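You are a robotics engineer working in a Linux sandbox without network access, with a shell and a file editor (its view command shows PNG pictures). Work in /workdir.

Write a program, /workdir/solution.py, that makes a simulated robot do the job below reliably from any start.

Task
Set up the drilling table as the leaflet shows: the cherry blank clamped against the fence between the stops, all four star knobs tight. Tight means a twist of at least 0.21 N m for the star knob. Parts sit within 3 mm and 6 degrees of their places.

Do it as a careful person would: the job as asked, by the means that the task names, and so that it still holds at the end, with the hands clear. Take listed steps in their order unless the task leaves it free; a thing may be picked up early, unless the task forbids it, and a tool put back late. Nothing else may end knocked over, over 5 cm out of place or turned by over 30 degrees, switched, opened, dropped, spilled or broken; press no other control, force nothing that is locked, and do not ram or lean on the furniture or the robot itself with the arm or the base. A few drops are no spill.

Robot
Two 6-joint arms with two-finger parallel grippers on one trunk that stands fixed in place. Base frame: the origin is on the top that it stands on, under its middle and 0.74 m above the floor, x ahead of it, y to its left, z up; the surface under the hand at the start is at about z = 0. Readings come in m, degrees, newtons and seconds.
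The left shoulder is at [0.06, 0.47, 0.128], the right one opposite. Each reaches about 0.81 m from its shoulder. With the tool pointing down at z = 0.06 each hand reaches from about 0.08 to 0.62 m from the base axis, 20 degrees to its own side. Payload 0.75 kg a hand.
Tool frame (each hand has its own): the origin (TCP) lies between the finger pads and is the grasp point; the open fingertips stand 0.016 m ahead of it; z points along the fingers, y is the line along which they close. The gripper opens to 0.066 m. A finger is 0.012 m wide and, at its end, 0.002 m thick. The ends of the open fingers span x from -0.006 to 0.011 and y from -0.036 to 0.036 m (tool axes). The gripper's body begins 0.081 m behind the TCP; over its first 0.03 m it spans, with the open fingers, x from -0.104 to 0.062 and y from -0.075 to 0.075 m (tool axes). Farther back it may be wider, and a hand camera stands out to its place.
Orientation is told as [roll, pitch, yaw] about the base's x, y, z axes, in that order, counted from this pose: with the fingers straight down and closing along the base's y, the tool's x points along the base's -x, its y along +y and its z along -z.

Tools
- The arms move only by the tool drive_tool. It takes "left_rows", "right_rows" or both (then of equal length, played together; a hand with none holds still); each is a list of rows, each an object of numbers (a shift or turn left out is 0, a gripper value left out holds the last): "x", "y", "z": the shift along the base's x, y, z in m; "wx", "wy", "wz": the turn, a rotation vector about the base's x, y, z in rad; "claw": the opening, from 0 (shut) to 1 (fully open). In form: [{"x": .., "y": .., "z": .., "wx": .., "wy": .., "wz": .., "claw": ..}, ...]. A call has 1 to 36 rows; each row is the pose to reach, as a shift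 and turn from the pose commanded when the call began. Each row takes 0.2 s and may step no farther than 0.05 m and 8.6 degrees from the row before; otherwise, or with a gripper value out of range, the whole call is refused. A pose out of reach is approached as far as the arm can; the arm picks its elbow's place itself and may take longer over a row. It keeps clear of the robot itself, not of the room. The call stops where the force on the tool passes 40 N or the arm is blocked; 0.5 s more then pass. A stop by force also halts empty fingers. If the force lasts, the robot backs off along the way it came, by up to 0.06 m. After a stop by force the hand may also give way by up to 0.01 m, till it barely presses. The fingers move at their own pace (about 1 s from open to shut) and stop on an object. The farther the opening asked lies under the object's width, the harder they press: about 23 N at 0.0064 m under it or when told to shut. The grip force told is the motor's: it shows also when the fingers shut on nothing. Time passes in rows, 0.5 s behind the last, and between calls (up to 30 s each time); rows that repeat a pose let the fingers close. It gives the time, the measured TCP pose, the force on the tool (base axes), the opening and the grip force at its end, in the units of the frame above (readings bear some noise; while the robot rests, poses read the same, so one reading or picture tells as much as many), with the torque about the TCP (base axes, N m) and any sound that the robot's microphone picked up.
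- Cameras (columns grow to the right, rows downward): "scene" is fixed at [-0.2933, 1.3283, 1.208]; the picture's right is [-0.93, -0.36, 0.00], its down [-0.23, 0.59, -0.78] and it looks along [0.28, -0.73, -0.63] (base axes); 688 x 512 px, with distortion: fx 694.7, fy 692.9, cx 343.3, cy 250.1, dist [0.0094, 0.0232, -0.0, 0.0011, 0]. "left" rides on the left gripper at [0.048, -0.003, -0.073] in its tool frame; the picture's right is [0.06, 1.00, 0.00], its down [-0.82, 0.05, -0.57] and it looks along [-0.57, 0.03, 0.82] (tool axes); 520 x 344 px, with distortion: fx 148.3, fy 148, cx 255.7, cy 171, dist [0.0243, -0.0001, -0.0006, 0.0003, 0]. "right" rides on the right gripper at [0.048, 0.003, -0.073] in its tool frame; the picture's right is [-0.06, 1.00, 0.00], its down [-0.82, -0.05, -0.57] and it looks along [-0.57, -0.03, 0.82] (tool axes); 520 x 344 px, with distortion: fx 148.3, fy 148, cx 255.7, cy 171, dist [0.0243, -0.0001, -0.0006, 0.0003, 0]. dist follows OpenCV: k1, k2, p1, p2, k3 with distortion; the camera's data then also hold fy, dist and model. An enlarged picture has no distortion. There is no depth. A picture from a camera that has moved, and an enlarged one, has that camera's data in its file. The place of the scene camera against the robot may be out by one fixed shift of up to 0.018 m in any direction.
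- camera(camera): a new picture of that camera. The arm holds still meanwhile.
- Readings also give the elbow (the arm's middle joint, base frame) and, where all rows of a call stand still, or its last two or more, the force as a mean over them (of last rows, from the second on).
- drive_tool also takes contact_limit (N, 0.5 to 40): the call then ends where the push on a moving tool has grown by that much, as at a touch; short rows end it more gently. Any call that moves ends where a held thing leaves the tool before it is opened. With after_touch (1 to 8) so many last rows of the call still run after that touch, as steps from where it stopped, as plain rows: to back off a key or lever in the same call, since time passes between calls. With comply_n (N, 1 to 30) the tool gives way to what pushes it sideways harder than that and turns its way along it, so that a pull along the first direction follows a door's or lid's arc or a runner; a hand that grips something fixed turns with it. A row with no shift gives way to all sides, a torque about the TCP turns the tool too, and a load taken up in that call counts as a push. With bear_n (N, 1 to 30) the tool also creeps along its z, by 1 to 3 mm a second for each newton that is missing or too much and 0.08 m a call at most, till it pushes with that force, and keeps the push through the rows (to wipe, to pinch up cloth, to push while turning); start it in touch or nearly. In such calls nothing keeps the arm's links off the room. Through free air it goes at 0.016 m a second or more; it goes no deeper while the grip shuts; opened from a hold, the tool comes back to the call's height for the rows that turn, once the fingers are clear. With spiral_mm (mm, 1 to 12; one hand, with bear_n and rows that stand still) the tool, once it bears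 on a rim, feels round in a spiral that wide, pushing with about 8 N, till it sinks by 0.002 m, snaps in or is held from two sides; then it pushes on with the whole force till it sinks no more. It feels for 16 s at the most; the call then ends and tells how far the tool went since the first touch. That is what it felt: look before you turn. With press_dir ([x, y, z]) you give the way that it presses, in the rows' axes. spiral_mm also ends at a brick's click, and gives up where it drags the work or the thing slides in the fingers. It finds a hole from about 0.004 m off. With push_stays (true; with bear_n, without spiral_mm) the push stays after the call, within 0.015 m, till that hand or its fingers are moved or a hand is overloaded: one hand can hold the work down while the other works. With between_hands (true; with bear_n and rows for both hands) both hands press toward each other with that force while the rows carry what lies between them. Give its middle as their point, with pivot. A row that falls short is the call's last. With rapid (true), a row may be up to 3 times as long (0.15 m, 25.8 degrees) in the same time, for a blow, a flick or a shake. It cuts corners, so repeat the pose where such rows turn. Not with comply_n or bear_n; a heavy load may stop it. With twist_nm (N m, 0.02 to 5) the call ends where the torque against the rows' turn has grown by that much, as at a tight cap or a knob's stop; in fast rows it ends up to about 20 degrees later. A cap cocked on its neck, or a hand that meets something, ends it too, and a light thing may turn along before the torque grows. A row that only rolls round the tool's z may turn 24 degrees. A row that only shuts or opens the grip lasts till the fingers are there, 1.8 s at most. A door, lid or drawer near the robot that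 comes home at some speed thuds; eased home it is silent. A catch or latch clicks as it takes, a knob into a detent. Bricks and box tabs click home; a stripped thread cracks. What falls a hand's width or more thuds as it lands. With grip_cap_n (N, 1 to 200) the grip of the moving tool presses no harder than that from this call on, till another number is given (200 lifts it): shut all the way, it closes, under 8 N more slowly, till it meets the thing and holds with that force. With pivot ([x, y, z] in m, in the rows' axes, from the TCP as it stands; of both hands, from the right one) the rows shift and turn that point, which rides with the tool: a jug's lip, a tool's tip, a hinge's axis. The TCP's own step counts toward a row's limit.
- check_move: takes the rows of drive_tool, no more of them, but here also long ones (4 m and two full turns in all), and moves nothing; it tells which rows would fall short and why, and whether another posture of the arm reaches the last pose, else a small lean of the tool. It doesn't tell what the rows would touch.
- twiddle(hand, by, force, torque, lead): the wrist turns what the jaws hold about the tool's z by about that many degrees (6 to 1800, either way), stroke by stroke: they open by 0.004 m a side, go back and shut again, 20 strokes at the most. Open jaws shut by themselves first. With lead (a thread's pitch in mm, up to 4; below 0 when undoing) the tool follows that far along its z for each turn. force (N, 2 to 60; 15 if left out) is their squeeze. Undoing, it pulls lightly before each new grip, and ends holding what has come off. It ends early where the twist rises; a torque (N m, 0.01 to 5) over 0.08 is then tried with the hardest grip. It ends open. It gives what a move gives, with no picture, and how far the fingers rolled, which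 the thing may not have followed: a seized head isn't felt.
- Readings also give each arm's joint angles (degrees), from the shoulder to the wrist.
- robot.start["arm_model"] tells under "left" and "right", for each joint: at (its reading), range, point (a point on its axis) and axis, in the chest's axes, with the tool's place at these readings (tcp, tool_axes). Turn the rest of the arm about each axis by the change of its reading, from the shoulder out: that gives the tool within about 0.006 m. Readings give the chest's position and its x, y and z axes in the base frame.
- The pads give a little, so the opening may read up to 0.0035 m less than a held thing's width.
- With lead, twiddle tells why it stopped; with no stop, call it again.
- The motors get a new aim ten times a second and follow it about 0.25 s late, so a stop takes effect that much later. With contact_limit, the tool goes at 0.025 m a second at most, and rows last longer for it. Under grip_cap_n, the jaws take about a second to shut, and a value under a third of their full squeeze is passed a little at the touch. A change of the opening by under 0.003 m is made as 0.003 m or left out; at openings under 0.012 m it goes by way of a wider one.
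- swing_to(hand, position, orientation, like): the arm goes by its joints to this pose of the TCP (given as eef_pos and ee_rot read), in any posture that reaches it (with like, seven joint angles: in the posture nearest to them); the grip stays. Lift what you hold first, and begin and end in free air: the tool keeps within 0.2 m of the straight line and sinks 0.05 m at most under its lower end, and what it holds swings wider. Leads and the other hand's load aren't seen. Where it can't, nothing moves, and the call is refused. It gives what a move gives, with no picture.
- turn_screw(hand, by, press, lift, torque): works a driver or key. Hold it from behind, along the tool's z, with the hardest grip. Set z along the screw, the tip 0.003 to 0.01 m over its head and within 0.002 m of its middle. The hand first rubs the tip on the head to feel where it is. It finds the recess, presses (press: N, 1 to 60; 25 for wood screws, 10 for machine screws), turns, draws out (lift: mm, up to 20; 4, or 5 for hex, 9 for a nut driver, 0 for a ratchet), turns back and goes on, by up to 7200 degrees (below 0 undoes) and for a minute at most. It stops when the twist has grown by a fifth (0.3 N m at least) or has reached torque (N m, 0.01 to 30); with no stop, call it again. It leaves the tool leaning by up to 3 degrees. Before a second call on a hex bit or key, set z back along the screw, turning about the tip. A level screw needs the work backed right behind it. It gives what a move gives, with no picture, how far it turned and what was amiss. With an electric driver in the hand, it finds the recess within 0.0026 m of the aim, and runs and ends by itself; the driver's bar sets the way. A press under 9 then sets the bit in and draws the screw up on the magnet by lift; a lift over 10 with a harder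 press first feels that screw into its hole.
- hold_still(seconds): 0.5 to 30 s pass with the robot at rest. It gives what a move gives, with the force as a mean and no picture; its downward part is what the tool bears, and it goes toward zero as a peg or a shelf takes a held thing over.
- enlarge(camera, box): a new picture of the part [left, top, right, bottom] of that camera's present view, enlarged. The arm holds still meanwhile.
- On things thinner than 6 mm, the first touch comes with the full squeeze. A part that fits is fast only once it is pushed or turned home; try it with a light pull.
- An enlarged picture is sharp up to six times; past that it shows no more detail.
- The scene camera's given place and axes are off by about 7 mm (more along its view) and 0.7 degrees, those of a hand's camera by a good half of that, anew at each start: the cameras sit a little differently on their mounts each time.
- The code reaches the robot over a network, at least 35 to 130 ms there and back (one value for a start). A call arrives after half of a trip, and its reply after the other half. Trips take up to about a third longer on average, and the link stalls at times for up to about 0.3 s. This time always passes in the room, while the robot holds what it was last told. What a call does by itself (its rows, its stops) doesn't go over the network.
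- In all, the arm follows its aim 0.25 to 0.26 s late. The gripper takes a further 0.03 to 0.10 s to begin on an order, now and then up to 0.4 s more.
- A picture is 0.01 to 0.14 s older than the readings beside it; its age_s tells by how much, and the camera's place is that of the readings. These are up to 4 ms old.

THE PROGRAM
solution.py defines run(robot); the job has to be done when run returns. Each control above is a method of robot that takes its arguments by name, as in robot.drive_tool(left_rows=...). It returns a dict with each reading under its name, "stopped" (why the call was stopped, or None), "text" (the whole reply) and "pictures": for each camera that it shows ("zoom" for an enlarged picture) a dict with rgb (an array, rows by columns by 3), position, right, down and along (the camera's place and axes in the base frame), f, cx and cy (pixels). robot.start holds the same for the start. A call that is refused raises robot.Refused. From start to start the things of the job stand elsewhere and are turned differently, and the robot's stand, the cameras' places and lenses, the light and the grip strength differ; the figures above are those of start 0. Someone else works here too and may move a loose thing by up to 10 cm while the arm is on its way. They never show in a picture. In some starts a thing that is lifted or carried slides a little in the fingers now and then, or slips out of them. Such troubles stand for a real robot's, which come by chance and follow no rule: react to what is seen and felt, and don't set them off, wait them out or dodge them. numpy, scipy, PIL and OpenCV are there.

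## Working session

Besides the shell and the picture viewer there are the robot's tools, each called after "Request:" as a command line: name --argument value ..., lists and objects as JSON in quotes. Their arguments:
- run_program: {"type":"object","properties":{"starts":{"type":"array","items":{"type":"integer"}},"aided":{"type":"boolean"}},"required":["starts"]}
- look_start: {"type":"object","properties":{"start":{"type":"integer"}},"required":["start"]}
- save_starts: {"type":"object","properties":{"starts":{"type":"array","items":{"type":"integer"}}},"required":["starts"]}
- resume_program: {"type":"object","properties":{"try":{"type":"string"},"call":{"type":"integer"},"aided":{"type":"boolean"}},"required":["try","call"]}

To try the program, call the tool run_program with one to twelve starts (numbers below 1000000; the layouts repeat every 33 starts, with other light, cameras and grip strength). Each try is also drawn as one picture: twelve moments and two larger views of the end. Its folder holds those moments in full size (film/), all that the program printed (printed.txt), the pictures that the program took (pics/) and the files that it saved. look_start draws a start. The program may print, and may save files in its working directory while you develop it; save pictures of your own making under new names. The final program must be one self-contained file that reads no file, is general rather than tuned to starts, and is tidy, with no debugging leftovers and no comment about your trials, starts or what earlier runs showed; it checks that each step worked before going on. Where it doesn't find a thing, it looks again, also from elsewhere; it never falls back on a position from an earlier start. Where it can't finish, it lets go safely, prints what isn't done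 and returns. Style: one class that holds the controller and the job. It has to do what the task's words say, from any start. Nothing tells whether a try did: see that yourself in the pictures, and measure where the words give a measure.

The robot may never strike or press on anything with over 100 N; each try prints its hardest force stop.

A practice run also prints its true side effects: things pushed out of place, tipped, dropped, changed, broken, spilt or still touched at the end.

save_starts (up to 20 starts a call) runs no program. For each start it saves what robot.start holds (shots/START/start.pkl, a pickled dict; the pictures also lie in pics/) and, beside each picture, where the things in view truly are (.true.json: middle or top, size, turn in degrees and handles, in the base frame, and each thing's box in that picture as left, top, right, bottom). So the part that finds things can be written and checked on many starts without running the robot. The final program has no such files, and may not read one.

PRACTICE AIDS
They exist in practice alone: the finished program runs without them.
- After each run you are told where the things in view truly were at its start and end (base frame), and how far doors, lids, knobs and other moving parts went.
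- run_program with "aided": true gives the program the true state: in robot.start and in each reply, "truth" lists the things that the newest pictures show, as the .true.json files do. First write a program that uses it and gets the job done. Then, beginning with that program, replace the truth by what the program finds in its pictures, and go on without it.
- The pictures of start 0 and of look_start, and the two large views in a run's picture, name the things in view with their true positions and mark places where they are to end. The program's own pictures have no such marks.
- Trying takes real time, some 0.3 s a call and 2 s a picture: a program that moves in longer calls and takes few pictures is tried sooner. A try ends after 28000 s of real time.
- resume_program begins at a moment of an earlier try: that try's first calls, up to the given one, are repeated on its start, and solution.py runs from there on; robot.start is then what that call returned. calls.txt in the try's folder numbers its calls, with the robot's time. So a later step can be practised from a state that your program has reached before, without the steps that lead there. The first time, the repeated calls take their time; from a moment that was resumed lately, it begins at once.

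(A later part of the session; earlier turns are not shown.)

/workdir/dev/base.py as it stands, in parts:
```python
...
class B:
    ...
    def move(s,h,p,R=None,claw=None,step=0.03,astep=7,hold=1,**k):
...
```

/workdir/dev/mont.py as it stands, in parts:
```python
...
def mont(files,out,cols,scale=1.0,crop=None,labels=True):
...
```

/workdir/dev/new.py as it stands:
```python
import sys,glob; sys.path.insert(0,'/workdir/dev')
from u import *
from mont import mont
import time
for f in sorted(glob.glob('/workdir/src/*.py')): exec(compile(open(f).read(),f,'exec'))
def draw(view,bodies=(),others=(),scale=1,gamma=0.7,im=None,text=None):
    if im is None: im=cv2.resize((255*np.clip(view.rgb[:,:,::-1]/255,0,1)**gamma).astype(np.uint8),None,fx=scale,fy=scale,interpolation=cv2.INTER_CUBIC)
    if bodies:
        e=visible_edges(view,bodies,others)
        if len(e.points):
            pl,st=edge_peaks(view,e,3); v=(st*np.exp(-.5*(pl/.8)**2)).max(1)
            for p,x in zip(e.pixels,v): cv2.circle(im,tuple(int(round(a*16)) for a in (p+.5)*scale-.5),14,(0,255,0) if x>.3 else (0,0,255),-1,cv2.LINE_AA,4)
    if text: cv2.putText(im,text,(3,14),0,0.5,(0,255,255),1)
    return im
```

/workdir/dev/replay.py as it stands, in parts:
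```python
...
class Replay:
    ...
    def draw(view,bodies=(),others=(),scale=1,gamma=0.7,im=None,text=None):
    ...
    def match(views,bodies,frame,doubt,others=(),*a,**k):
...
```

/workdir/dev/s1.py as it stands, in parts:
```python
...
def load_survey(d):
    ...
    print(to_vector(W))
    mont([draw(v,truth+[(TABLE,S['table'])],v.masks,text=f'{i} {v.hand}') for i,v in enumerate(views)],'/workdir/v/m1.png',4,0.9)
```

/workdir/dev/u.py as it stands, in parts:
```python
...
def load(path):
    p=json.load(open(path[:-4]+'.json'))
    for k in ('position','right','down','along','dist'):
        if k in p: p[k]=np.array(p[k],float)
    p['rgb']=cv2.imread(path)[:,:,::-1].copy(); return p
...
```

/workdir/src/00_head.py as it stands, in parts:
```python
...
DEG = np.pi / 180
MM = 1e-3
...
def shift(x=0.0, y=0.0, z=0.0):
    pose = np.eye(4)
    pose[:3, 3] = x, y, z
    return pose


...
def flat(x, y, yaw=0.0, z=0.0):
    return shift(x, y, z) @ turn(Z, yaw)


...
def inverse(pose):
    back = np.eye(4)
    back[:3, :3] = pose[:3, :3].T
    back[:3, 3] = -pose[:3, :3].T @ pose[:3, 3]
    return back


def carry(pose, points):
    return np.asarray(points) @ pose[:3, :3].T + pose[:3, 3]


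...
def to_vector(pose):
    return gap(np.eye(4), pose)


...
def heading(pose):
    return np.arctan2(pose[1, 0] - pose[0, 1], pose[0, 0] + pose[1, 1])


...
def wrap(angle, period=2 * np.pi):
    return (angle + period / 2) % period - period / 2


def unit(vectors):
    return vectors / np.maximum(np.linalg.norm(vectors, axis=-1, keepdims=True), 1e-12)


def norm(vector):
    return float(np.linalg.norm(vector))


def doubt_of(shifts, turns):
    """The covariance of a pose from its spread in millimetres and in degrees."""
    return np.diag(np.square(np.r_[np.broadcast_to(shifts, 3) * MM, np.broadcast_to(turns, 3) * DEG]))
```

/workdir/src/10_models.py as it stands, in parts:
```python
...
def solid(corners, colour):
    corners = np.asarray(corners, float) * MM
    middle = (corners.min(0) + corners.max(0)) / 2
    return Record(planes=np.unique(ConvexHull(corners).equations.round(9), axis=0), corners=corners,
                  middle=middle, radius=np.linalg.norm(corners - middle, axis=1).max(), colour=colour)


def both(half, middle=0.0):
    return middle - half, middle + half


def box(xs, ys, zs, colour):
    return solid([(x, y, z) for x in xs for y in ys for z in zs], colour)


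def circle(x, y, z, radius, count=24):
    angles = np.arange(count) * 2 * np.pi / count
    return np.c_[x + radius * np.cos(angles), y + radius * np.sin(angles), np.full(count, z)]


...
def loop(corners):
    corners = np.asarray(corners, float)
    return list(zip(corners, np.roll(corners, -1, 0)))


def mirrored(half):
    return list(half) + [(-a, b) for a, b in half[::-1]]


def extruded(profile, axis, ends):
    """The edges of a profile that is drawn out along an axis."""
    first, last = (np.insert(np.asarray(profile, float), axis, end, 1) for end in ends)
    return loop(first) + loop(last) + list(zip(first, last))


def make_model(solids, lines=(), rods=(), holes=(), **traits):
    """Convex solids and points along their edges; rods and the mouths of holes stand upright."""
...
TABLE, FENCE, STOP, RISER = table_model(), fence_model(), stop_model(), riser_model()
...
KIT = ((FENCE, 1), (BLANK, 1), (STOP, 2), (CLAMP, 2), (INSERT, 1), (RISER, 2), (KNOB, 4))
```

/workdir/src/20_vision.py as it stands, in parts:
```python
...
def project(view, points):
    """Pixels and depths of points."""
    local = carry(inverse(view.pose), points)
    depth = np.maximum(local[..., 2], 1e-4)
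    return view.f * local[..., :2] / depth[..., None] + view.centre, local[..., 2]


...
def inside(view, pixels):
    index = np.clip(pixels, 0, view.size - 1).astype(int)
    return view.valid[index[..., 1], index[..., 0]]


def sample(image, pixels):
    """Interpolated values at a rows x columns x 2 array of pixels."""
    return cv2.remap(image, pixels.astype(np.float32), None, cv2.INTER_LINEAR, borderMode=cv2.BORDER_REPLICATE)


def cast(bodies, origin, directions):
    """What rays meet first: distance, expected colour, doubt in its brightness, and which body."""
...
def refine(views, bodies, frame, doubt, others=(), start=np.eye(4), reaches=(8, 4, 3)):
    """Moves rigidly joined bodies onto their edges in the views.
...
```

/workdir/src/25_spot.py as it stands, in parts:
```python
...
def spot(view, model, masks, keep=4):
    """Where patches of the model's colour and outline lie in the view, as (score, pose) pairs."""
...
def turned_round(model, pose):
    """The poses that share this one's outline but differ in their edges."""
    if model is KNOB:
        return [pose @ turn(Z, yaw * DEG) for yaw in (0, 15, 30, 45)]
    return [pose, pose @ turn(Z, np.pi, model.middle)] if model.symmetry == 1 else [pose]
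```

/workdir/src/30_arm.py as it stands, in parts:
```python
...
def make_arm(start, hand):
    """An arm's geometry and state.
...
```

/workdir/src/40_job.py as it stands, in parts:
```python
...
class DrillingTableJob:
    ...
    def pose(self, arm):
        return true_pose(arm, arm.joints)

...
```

View /workdir/v/m2.png

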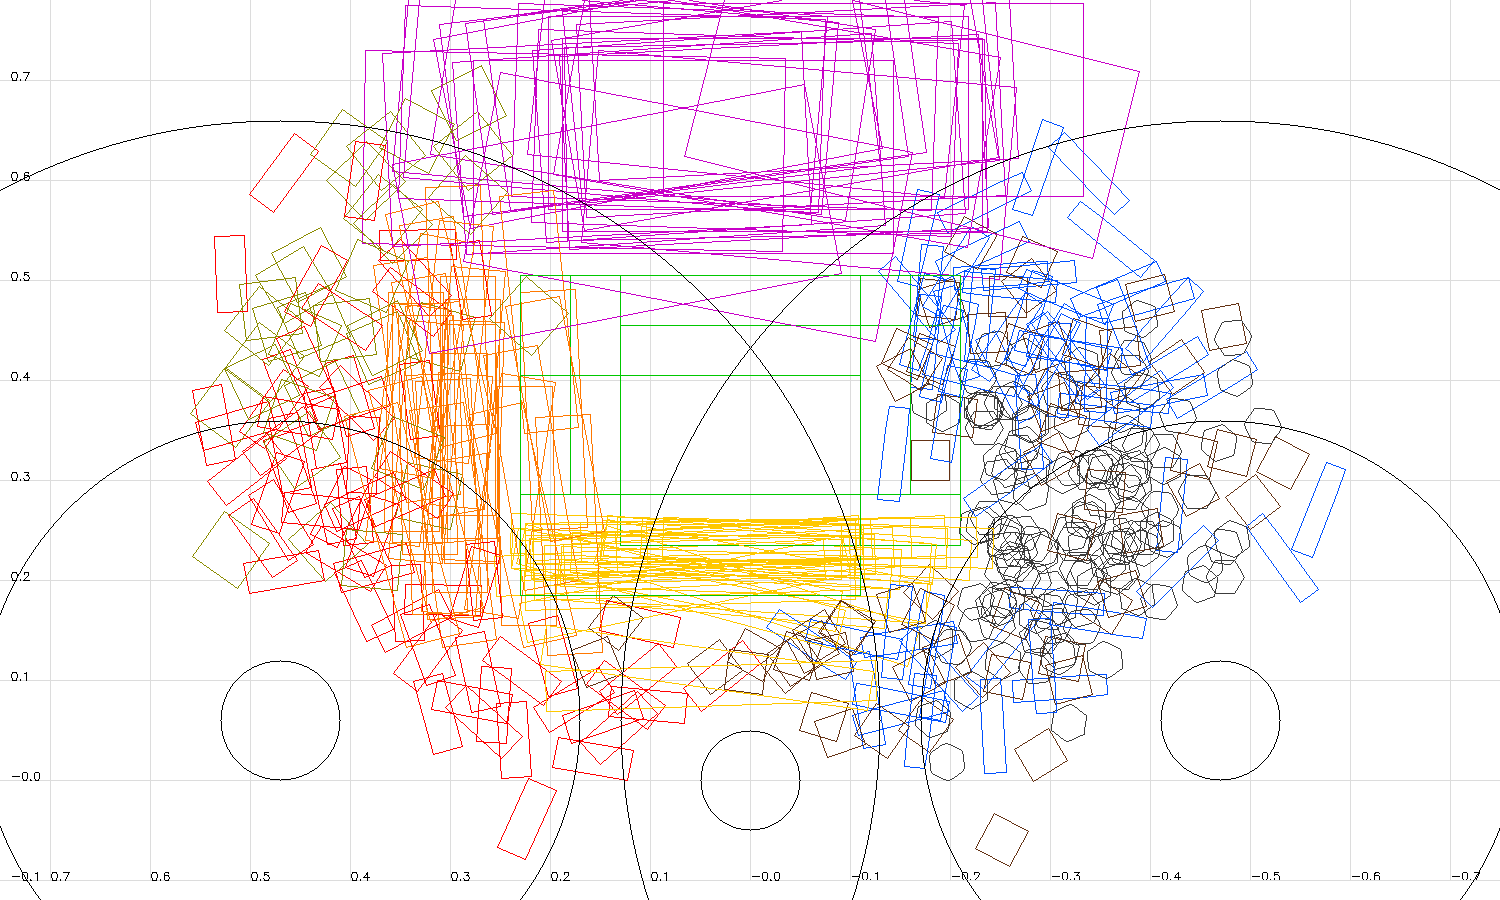

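```bash
cd /workdir && cat > dev/s3.py <<'E'
exec(open('/workdir/dev/s1.py').read().split("if __name__")[0])
from multiprocessing import Pool
def one(d):
    S,W,truth,views=load_survey(d); rows=[]; t0=time.process_time(); ts=0
    for vi,v in enumerate(views):
        others=v.masks+[(TABLE,S['table'])]
        for m,n in KIT:
            t1=time.process_time(); c=spot(v,m,others); ts+=time.process_time()-t1
            for sc,p in c:
                fits=[(match([v],[(m,q)],q@shift(*m.middle),doubt_of((4,4,1.5),(1,1,5)),others,0.7),q) for q in turned_round(m,p)]
                f,q=max(fits,key=lambda a:a[0].share); P=f.move@q
                ds=[(norm(carry(P,m.middle)-carry(tp,m.middle)),wrap(heading(P)-heading(tp),2*np.pi/m.symmetry)/DEG,i) for i,(tm,tp) in enumerate(truth) if tm is m]
                dd,dy,i=min(ds)
                rows.append((d.split('start')[1],vi,m.name,sc,f.share,f.count,dd,dy,i,P,norm(carry(p,m.middle)[:2]-carry(truth[i][1],m.middle)[:2])))
    print(d,'%.0f s, spot %.0f'%(time.process_time()-t0,ts))
    return rows,[(d.split('start')[1],i,m.name) for i,(m,p) in enumerate(truth)]
if __name__=='__main__':
    cv2.setNumThreads(1)
    R=Pool(2).map(one,sorted(glob.glob('/workdir/runs/012_*')))
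    rows=sum((r[0] for r in R),[]); alls=sum((r[1] for r in R),[])
    pickle.dump((rows,alls),open('/workdir/dev/s3.pkl','wb'))
    for m,n in KIT:
        good=np.array([r[3:8] for r in rows if r[2]==m.name and r[6]<0.015]); bad=np.array([r[3:8] for r in rows if r[2]==m.name and r[6]>=0.015]).reshape(-1,5)
        print(m.name,len(good),len(bad)); q=[0,10,50,90,100]
        print('  good spot',np.percentile(good[:,0],q).round(2),'share',np.percentile(good[:,1],q).round(2),'d',(np.percentile(good[:,3],q)/MM).round(1),'yaw',np.percentile(abs(good[:,4]),q).round(1))
        if len(bad): print('  bad  spot',np.percentile(bad[:,0],q).round(2),'share',np.percentile(bad[:,1],q).round(2))
    for s,i,nm in alls:
        g=[(round(r[3],2),round(r[4],2)) for r in rows if r[0]==s and r[8]==i and r[2]==nm and r[6]<0.015]
        if not g or max(a*b for a,b in g)<0.35: print('weak',s,i,nm,g)
E
OMP_NUM_THREADS=1 OPENBLAS_NUM_THREADS=1 python3 dev/s3.py
```

```text
/workdir/runs/012_start13 52 s, spot 35
/workdir/runs/012_start17 51 s, spot 34
/workdir/runs/012_start22 51 s, spot 34
/workdir/runs/012_start3 50 s, spot 33
/workdir/runs/012_start7 45 s, spot 30
/workdir/runs/012_start1 53 s, spot 35
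/workdir/runs/012_start12 51 s, spot 34
/workdir/runs/012_start31 52 s, spot 34
/workdir/runs/012_start5 49 s, spot 33
maple fence 36 102
  good spot [0.3  0.35 0.45 0.63 0.75] share [0.69 0.78 0.85 0.9  0.97] d [0.2 0.5 1.2 2.4 6. ] yaw [0.  0.1 0.3 0.5 0.6]
  bad  spot [0.25 0.27 0.33 0.49 0.69] share [0.13 0.22 0.46 0.74 0.88]
cherry blank 30 116
  good spot [0.29 0.39 0.57 0.71 0.81] share [0.71 0.85 0.94 0.96 0.97] d [0.2 0.4 1.1 1.9 6. ] yaw [0.  0.  0.3 0.5 0.7]
  bad  spot [0.25 0.27 0.36 0.44 0.62] share [0.13 0.31 0.47 0.77 0.97]
stop block 40 35
  good spot [0.26 0.31 0.49 0.68 0.74] share [0.72 0.8  0.86 0.91 0.96] d [0.5 1.  1.7 4.1 6.9] yaw [0.  0.1 0.3 0.9 1.7]
  bad  spot [0.25 0.26 0.38 0.56 0.62] share [0.12 0.23 0.3  0.49 0.57]
hold-down arm 85 64
  good spot [0.25 0.33 0.57 0.74 0.85] share [0.45 0.53 0.68 0.85 0.96] d [ 0.1  0.9  2.1  7.1 11.4] yaw [  0.    0.1   0.8   4.2 179.1]
  bad  spot [0.25 0.27 0.34 0.41 0.53] share [0.14 0.3  0.4  0.51 0.65]
backer insert 21 320
  good spot [0.27 0.55 0.79 0.86 0.9 ] share [0.76 0.8  0.88 0.93 0.96] d [0.2 1.  1.8 3.  5.5] yaw [0.  0.  0.3 1.  1.5]
  bad  spot [0.25 0.29 0.46 0.67 0.74] share [0.05 0.27 0.46 0.7  0.96]
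walnut riser 58 259
  good spot [0.27 0.39 0.58 0.71 0.75] share [0.3  0.4  0.64 0.84 0.89] d [ 0.2  0.8  4.   8.4 14.6] yaw [ 0.   0.4  6.6 89.4 90. ]
  bad  spot [0.25 0.29 0.41 0.57 0.65] share [0.08 0.17 0.32 0.48 0.65]
star knob 82 392
  good spot [0.32 0.44 0.67 0.82 0.89] share [0.36 0.67 0.75 0.81 0.86] d [ 0.4  1.1  2.1  4.6 13.7] yaw [ 0.   0.2  1.   4.2 29.9]
  bad  spot [0.25 0.28 0.38 0.49 0.75] share [0.1  0.18 0.28 0.43 0.59]
weak 1 8 hold-down arm [(0.64, 0.5), (0.36, 0.52), (0.57, 0.56)]
weak 13 6 stop block []
weak 13 7 walnut riser [(0.66, 0.46), (0.34, 0.4), (0.45, 0.59), (0.58, 0.35), (0.4, 0.6)]
weak 13 10 star knob [(0.37, 0.7)]
weak 17 7 walnut riser [(0.33, 0.45), (0.51, 0.43), (0.45, 0.76), (0.3, 0.82)]
weak 17 10 star knob []
weak 22 7 walnut riser []
weak 3 3 stop block [(0.38, 0.9)]
weak 3 7 walnut riser [(0.75, 0.46), (0.74, 0.35), (0.71, 0.4), (0.61, 0.32), (0.54, 0.4)]
weak 31 12 star knob [(0.44, 0.69)]
weak 5 7 walnut riser [(0.49, 0.3), (0.6, 0.56)]
weak 7 9 star knob []
weak 7 10 star knob []
weak 7 12 star knob [(0.43, 0.36)]
```

```bash
cd /workdir && cat > dev/s4.py <<'E'
exec(open('/workdir/dev/s1.py').read().split("if __name__")[0])
def mosaic(views,z,xs,ys):
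    places=np.stack(np.meshgrid(xs,ys,[z],indexing='ij'),-1)[:,:,0]; acc=np.zeros(places.shape); W=np.zeros(places.shape[:2])
    for v in views:
        eye=v.pose[:3,3]; pix,dep=project(v,places); co=places[::4,::4]-eye
        hid=cast(v.masks,eye,unit(co).reshape(-1,3)).owner.reshape(co.shape[:2])>=0
        hid=cv2.resize(hid.astype(np.float32),places.shape[1::-1])>0
        w=((dep>0)&inside(v,pix)&~hid)*((eye[2]-z)/np.linalg.norm(places-eye,axis=2))**30
        acc+=w[...,None]*sample(v.rgb,pix); W+=w
    return acc/np.maximum(W,1e-30)[...,None]
ims=[]
for d in sorted(glob.glob('/workdir/runs/012_*')):
    S,W,truth,views=load_survey(d)
    m=mosaic(views,0.008,np.arange(0.6,-0.05,-0.00125),np.arange(0.1,-0.6,-0.00125))
    im=(255*np.clip(m[:,:,::-1]/255,0,1)**0.8).astype(np.uint8).copy(); cv2.putText(im,d[-7:],(3,14),0,0.5,(0,255,255),1); ims.append(im)
mont(ims,'/workdir/v/m1.png',3,1.0)
E
python3 dev/s4.py
```

```text
(no output)
```

View /workdir/v/m1.png

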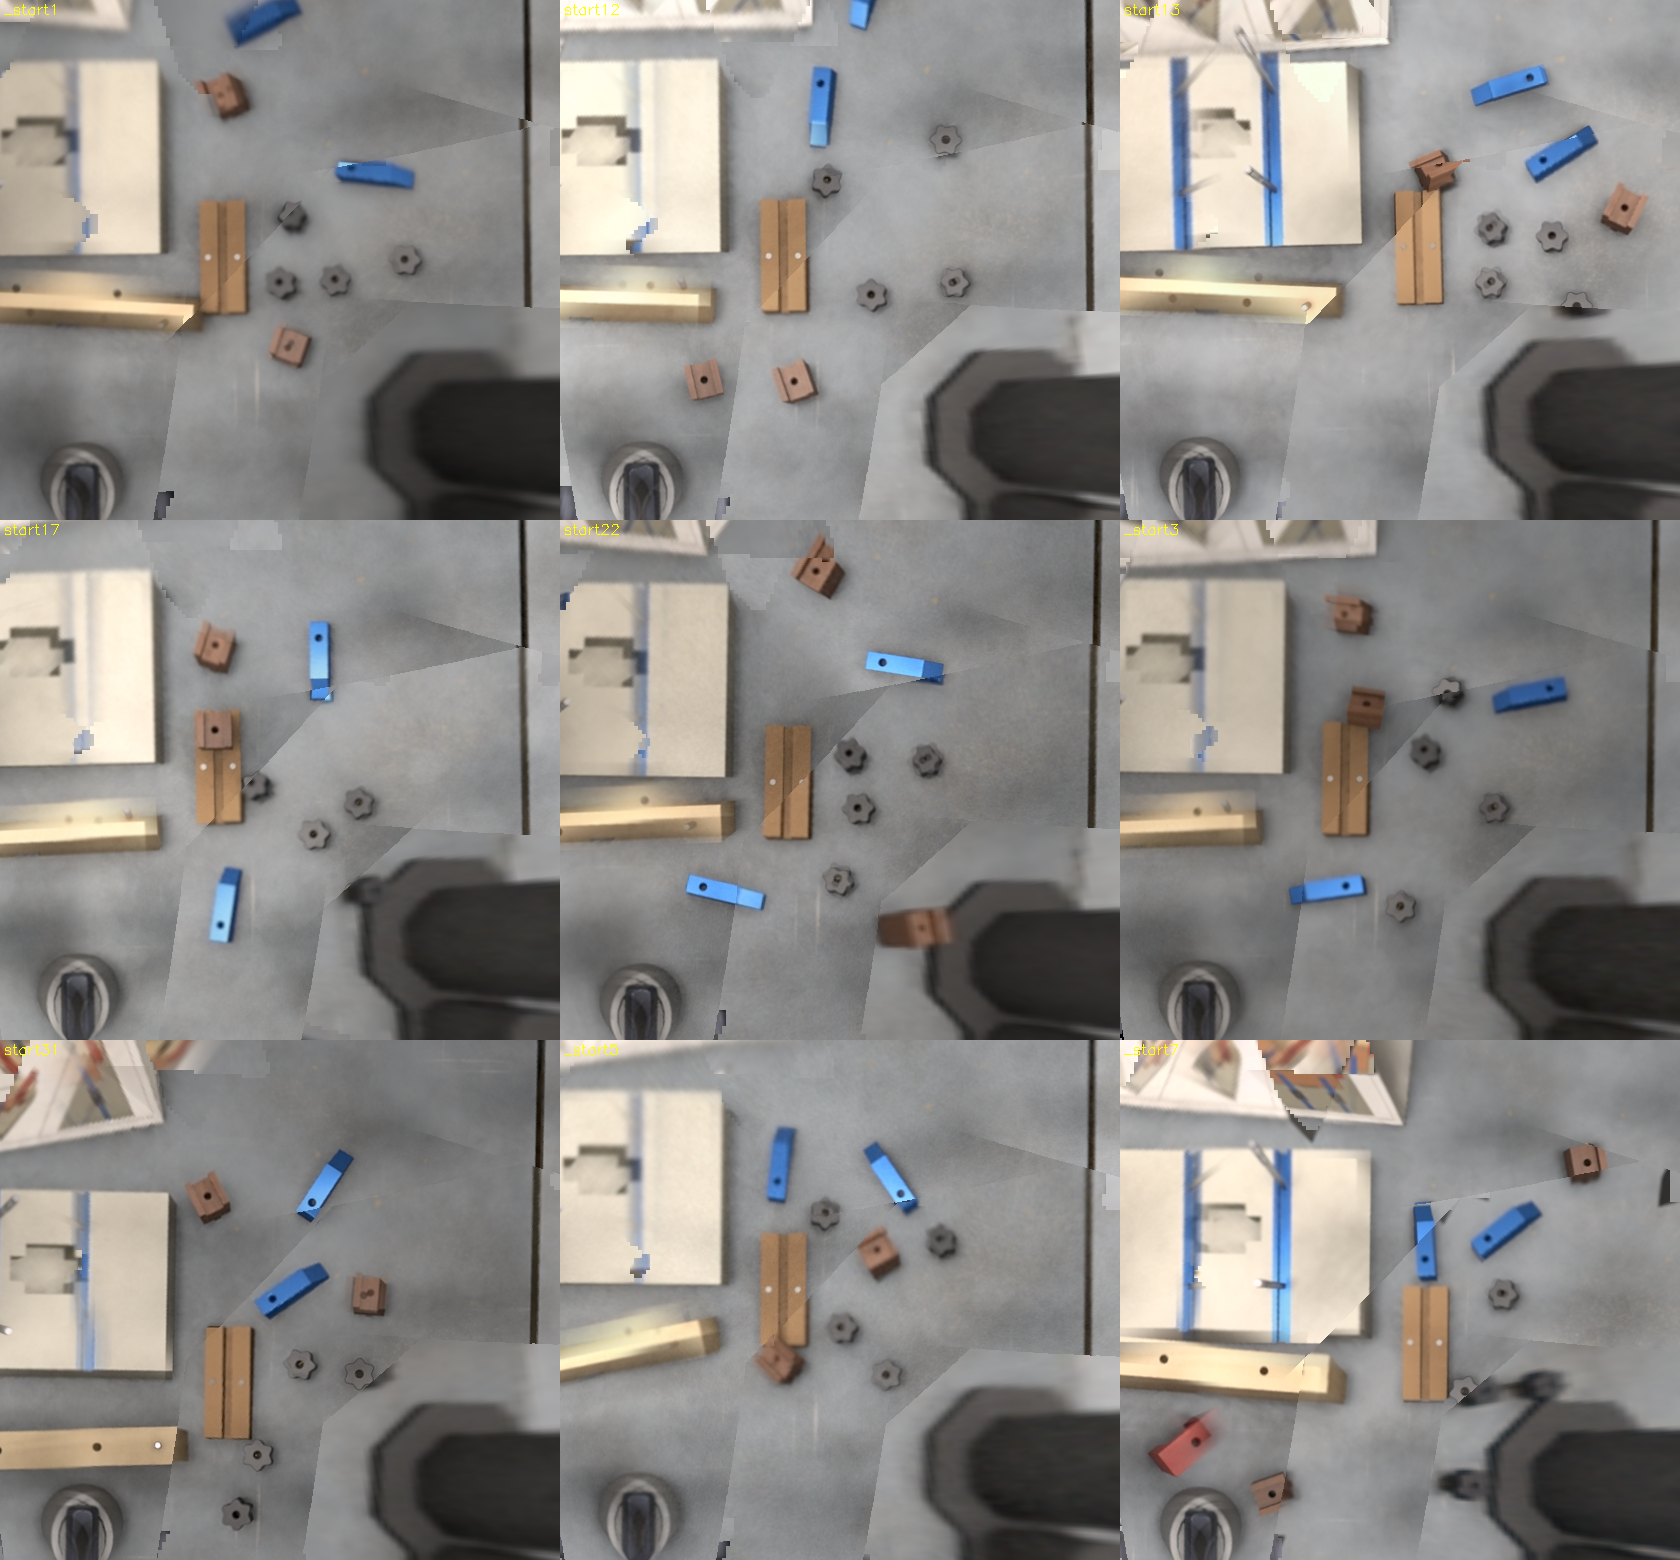

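```bash
cd /workdir && cat > dev/s5.py <<'E'
exec(open('/workdir/dev/s1.py').read().split("if __name__")[0])
ims=[]
def wire(im,v,segs,sc,col=(0,255,0)):
    for a,b in segs:
        pts=np.linspace(a,b,30); p,d=project(v,pts)
        for q in p[d>0.02]: cv2.circle(im,tuple(int(x) for x in ((q+.5)*sc-.5).clip(-999,9999)),1,col,-1)
for d,idx in (('012_start5',(1,5,8,12)),('012_start31',(3,5,12,8))):
    S,W,truth,views=load_survey('/workdir/runs/'+d)
    t=[t for t in pickle.load(open('/workdir/runs/'+d+'/log.pkl','rb'))[0][2]['truth'] if 'leaflet' in t['name']][0]; print(t)
    P=W@flat(*t['centre'][:2],(t['yaw']+90)*DEG)
    segs=[(carry(P,a*MM),carry(P,b*MM)) for a,b in extruded([(-96.5,0),(96.5,0),(96.5,265),(-96.5,265)],1,(-210,210))]
    for i in idx:
        im=draw(views[i],scale=1.5); wire(im,views[i],segs,1.5); ims.append(im)
mont(ims,'/workdir/v/m1.png',3,0.8)
A=make_arm(pickle.load(open('/workdir/shots/0/start.pkl','rb')),'left'); print(np.degrees(A.limits),A.points,A.axes,np.degrees(A.zero))
E
python3 dev/s5.py; ls runs/011_start0/film | head -20
```

```text
{'name': 'drilling table leaflet', 'centre': [0.681, -0.025, 0.133], 'size': [0.42, 0.193, 0.265], 'yaw': -80.0, 'tilt': 0, 'foot_top_z': [0.0, 0.265]}
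{'name': 'drilling table leaflet', 'centre': [0.561, 0.133, 0.133], 'size': [0.42, 0.193, 0.265], 'yaw': -79.0, 'tilt': 0, 'foot_top_z': [0.0, 0.265]}
[[-175.  175.]
 [-104.   70.]
 [   2.  178.]
 [-175.  175.]
 [-105.  126.]
 [-175.  175.]] [[0.0599 0.4699 0.0801]
 [0.0599 0.4699 0.1281]
 [0.1542 0.3481 0.3924]
 [0.2761 0.1905 0.4095]
 [0.3371 0.1117 0.4181]
 [0.3362 0.1128 0.3134]] [[ 0.      0.     -1.    ]
 [ 0.7909  0.612   0.    ]
 [ 0.7909  0.612   0.    ]
 [-0.6097  0.7879 -0.0859]
 [ 0.7909  0.612   0.0002]
 [ 0.0082 -0.0109  0.9999]] [52.27 19.01 66.06 -0.01 95.71 52.17]
00_0s.png
01_12s.png
02_22s.png
03_37s.png
04_49s.png
05_60s.png
06_66s.png
07_82s.png
08_97s.png
09_110s.png
10_117s.png
11_126s.png
```

View /workdir/v/m1.png

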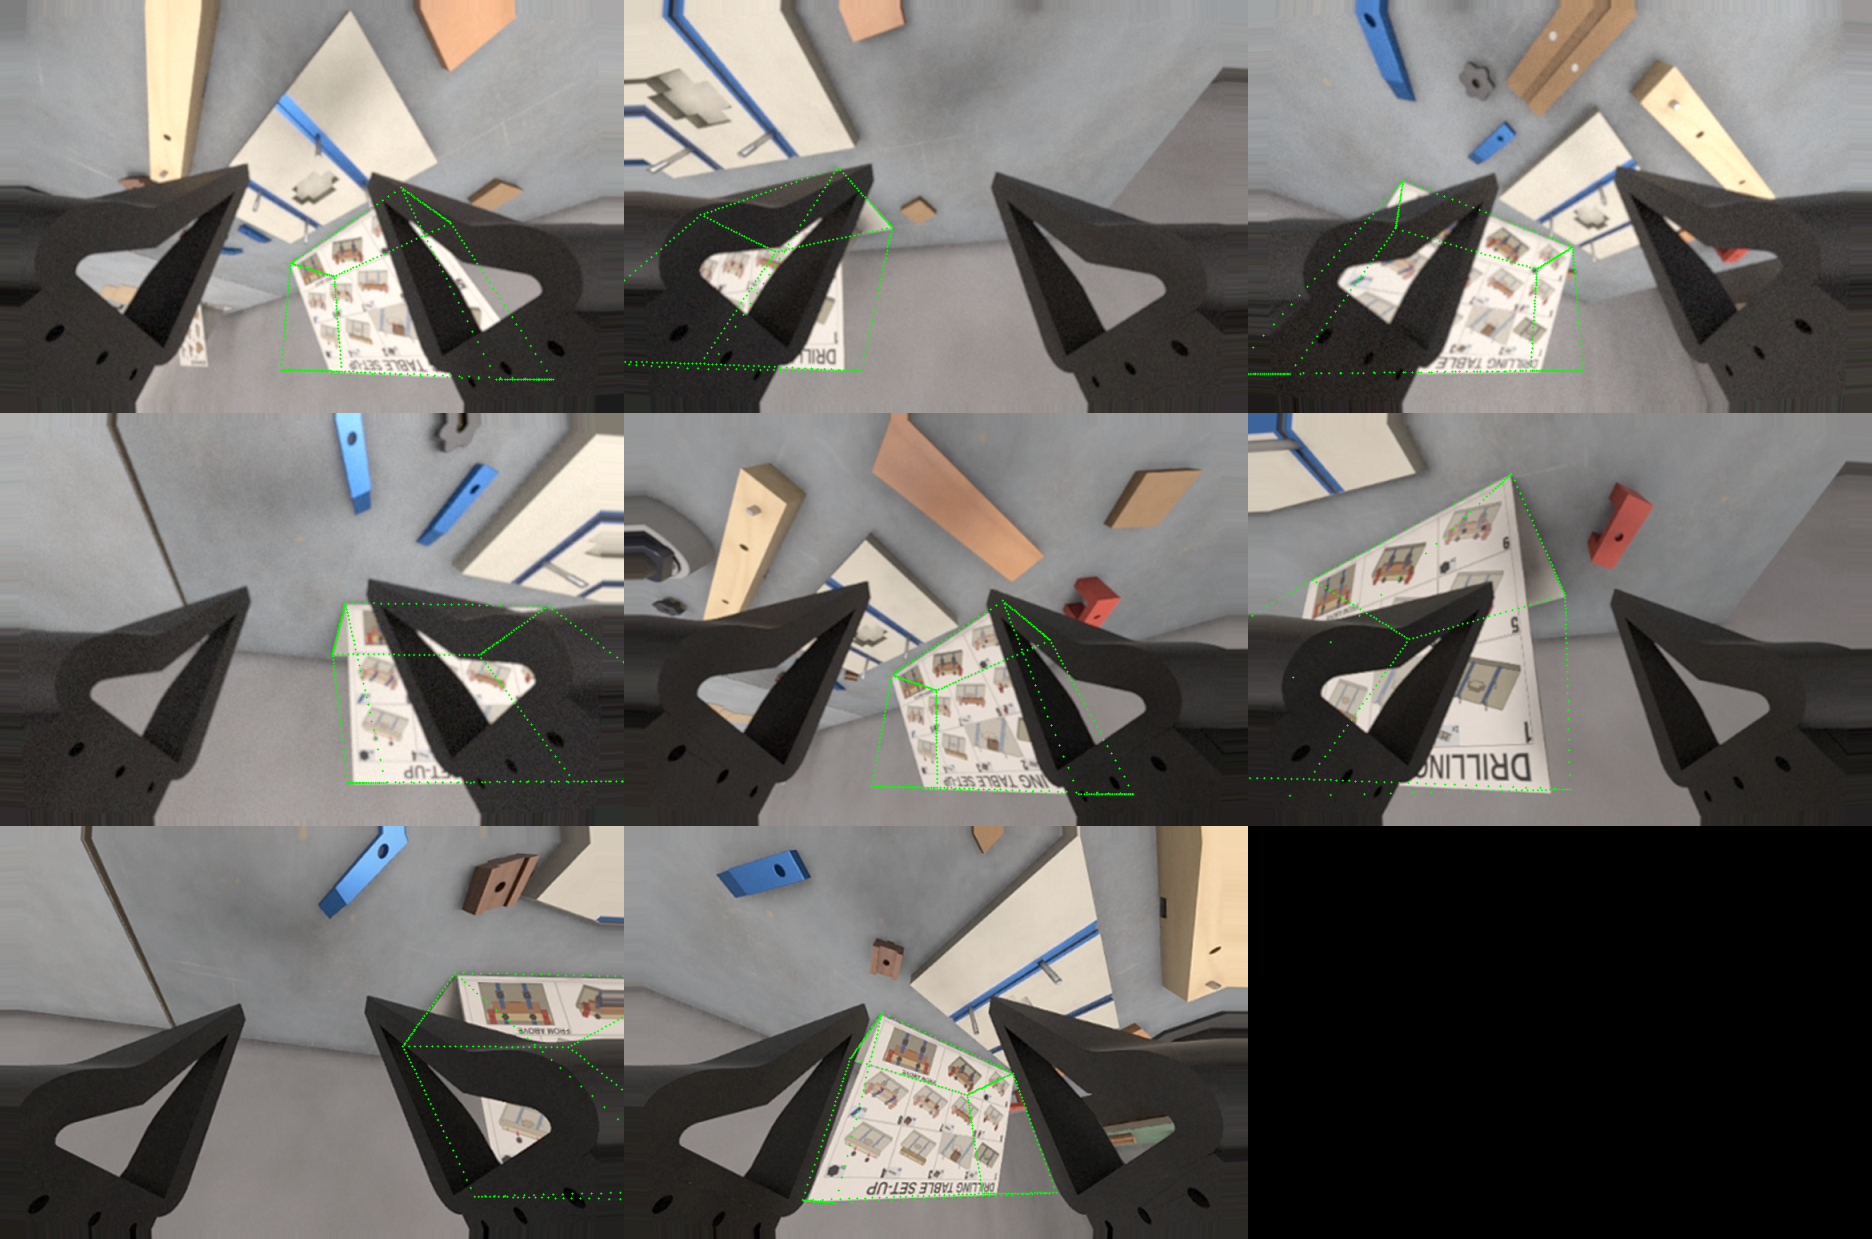

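```bash
cd /workdir && cat > dev/s6.py <<'E'
exec(open('/workdir/dev/s1.py').read().split("if __name__")[0])
PAPER=(235,228,222,0.2); RK=(165,120,75,0.15)
def leaf(r):
    pr=[(0,0),(193,0),(r,265)]
    return make_model([solid([(x,y,z) for x,z in pr for y in both(210)],PAPER)],loop([(x,y,z) for (x,z),y in zip([pr[0],pr[0],pr[2],pr[2]],(-210,210,210,-210))]))
def rack(hx,hy,h,g=5):
    return make_model([box(both(hx),both(hy),(0,h),RK)],extruded(mirrored([(hx,-hy),(hx,hy)]),2,(0,h)))
D=[]
for d in ('012_start5','012_start31','012_start12','012_start7','012_start22'):
    S,W,truth,views=load_survey('/workdir/runs/'+d)
    t=[t for t in pickle.load(open('/workdir/runs/'+d+'/log.pkl','rb'))[0][2]['truth'] if 'leaflet' in t['name']][0]
    D.append((S,W,truth,views,W@flat(*t['centre'][:2],(t['yaw']+90)*DEG)@shift(-0.0965)))
for r in (120,126,132,138,144):
    sh=[refine([v],[(leaf(r),P)],P,doubt_of(1,0.2),v.masks+[(TABLE,S['table'])]) for S,W,truth,views,P in D[:3] for v in views]
    print(r,sum(f.share*f.count for f in sh)/sum(f.count for f in sh))
def rs(*a):
    out=[];pos=[]
    for S,W,truth,views,P in D:
        Q=S['table']@shift(-0.115,-0.245)
        for i in (8,9,10,11):
            v=views[i]; f=refine([v],[(rack(*a),Q)],Q,doubt_of((4,4,0.3),(0.2,0.2,1)),v.masks+[(TABLE,S['table'])]+truth); out.append(f)
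            if f.share>0.7 and f.count>30: pos.append(to_vector(inverse(S['table'])@f.move@Q))
    return round(sum(f.share*f.count for f in out)/sum(f.count for f in out),3),(np.median(pos,0)[:2]/MM).round(1) if pos else None
for a in ((70,28,8),(70,28,5),(70,28,11),(70,27,8),(70,29,8),(69,28,8),(71,28,8),(70,26,8),(68,28,8)): print(a,rs(*a))
for n in (17,3,5,13):
    print([t for t in json.load(open(f'/workdir/shots/{n}/pics/000_scene.true.json'))['things'] if 'riser' in t['name']])
print(sorted({(t['name'],t['tilt'],t['foot_top_z'][0]) for n in range(33) for t in json.load(open(f'/workdir/shots/{n}/pics/000_scene.true.json'))['things']}))
E
python3 dev/s6.py
```

```text
120 0.7283492366825899
126 0.7646077991839606
132 0.8193005696276094
138 0.8817246385993541
144 0.9301990358811734
(70, 28, 8) (0.784, array([-113.3, -239.3]))
(70, 28, 5) (0.7, array([-113. , -237.7]))
(70, 28, 11) (0.91, array([-114.7, -240.1]))
(70, 27, 8) (0.624, array([-113.5, -239.7]))
(70, 29, 8) (0.76, array([-113.4, -238.9]))
(69, 28, 8) (0.764, array([-114.1, -239.3]))
(71, 28, 8) (0.793, array([-113. , -239.3]))
(70, 26, 8) (0.545, None)
(68, 28, 8) (0.75, array([-115.1, -239.3]))
[{'name': 'walnut riser', 'centre': [0.421, -0.181, 0.015], 'size': [0.038, 0.04, 0.03], 'yaw': -109.0, 'tilt': 0, 'foot_top_z': [0.0, 0.03], 'box': [292, 160, 314, 181]}, {'name': 'walnut riser', 'centre': [0.32, -0.18, 0.022], 'size': [0.038, 0.04, 0.03], 'yaw': -90.0, 'tilt': 0, 'foot_top_z': [0.007, 0.037], 'box': [326, 171, 347, 193]}]
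[{'name': 'walnut riser', 'centre': [0.481, -0.188, 0.015], 'size': [0.038, 0.04, 0.03], 'yaw': 174.0, 'tilt': 0, 'foot_top_z': [0.0, 0.03], 'box': [456, 279, 485, 307]}, {'name': 'walnut riser', 'centre': [0.364, -0.205, 0.017], 'size': [0.038, 0.04, 0.03], 'yaw': -8.0, 'tilt': 24, 'foot_top_z': [-0.005, 0.038]}]
[{'name': 'walnut riser', 'centre': [0.321, -0.3, 0.015], 'size': [0.038, 0.04, 0.03], 'yaw': -151.0, 'tilt': 0, 'foot_top_z': [0.0, 0.03], 'box': [456, 175, 478, 198]}, {'name': 'walnut riser', 'centre': [0.188, -0.181, 0.015], 'size': [0.038, 0.04, 0.03], 'yaw': 137.0, 'tilt': 19, 'foot_top_z': [-0.005, 0.036], 'box': [467, 240, 491, 262]}]
[{'name': 'walnut riser', 'centre': [0.317, -0.533, 0.015], 'size': [0.038, 0.04, 0.03], 'yaw': -118.0, 'tilt': 0, 'foot_top_z': [0.0, 0.03], 'box': [474, 139, 496, 159]}, {'name': 'walnut riser', 'centre': [0.373, -0.303, 0.016], 'size': [0.038, 0.04, 0.03], 'yaw': 21.0, 'tilt': 21, 'foot_top_z': [-0.005, 0.037], 'box': [404, 172, 425, 191]}]
[('backer insert', 0, 0.0), ('cherry rail blank', 0, 0.0), ('drilling table', 0, 0.0), ('drilling table leaflet', 0, 0.0), ('hold-down arm', 0, 0.0), ('maple fence', 0, 0.0), ('star knob', 0, 0.0), ('stop block', 0, 0.0), ('walnut riser', 0, 0.0), ('walnut riser', 0, 0.007), ('walnut riser', 19, -0.005), ('walnut riser', 21, -0.005), ('walnut riser', 24, -0.005)]
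```

```bash
cd /workdir && sed -i 's/for r in (120,126,132,138,144)/for r in (144,147,150,153,157)/; s/for a in ((70,28,8).*): print/for a in ((70,28,11),(70,28,12),(70,28,13),(70,28,14),(70,28.7,12),(70,29.5,12),(71,28.5,12)): print/; /^for n in (17/,$d' dev/s6.py && python3 dev/s6.py
```

```text
144 0.9301990358811734
147 0.936895507718385
150 0.9325849475518411
153 0.9168513694572998
157 0.8812365366159531
(70, 28, 11) (0.91, array([-114.7, -240.1]))
(70, 28, 12) (0.895, array([-114.9, -240.2]))
(70, 28, 13) (0.839, array([-115.2, -240.6]))
(70, 28, 14) (0.781, array([-115.5, -240.7]))
(70, 28.7, 12) (0.796, array([-114.9, -239.9]))
(70, 29.5, 12) (0.691, array([-114.7, -239. ]))
(71, 28.5, 12) (0.796, array([-114.1, -240.1]))
```

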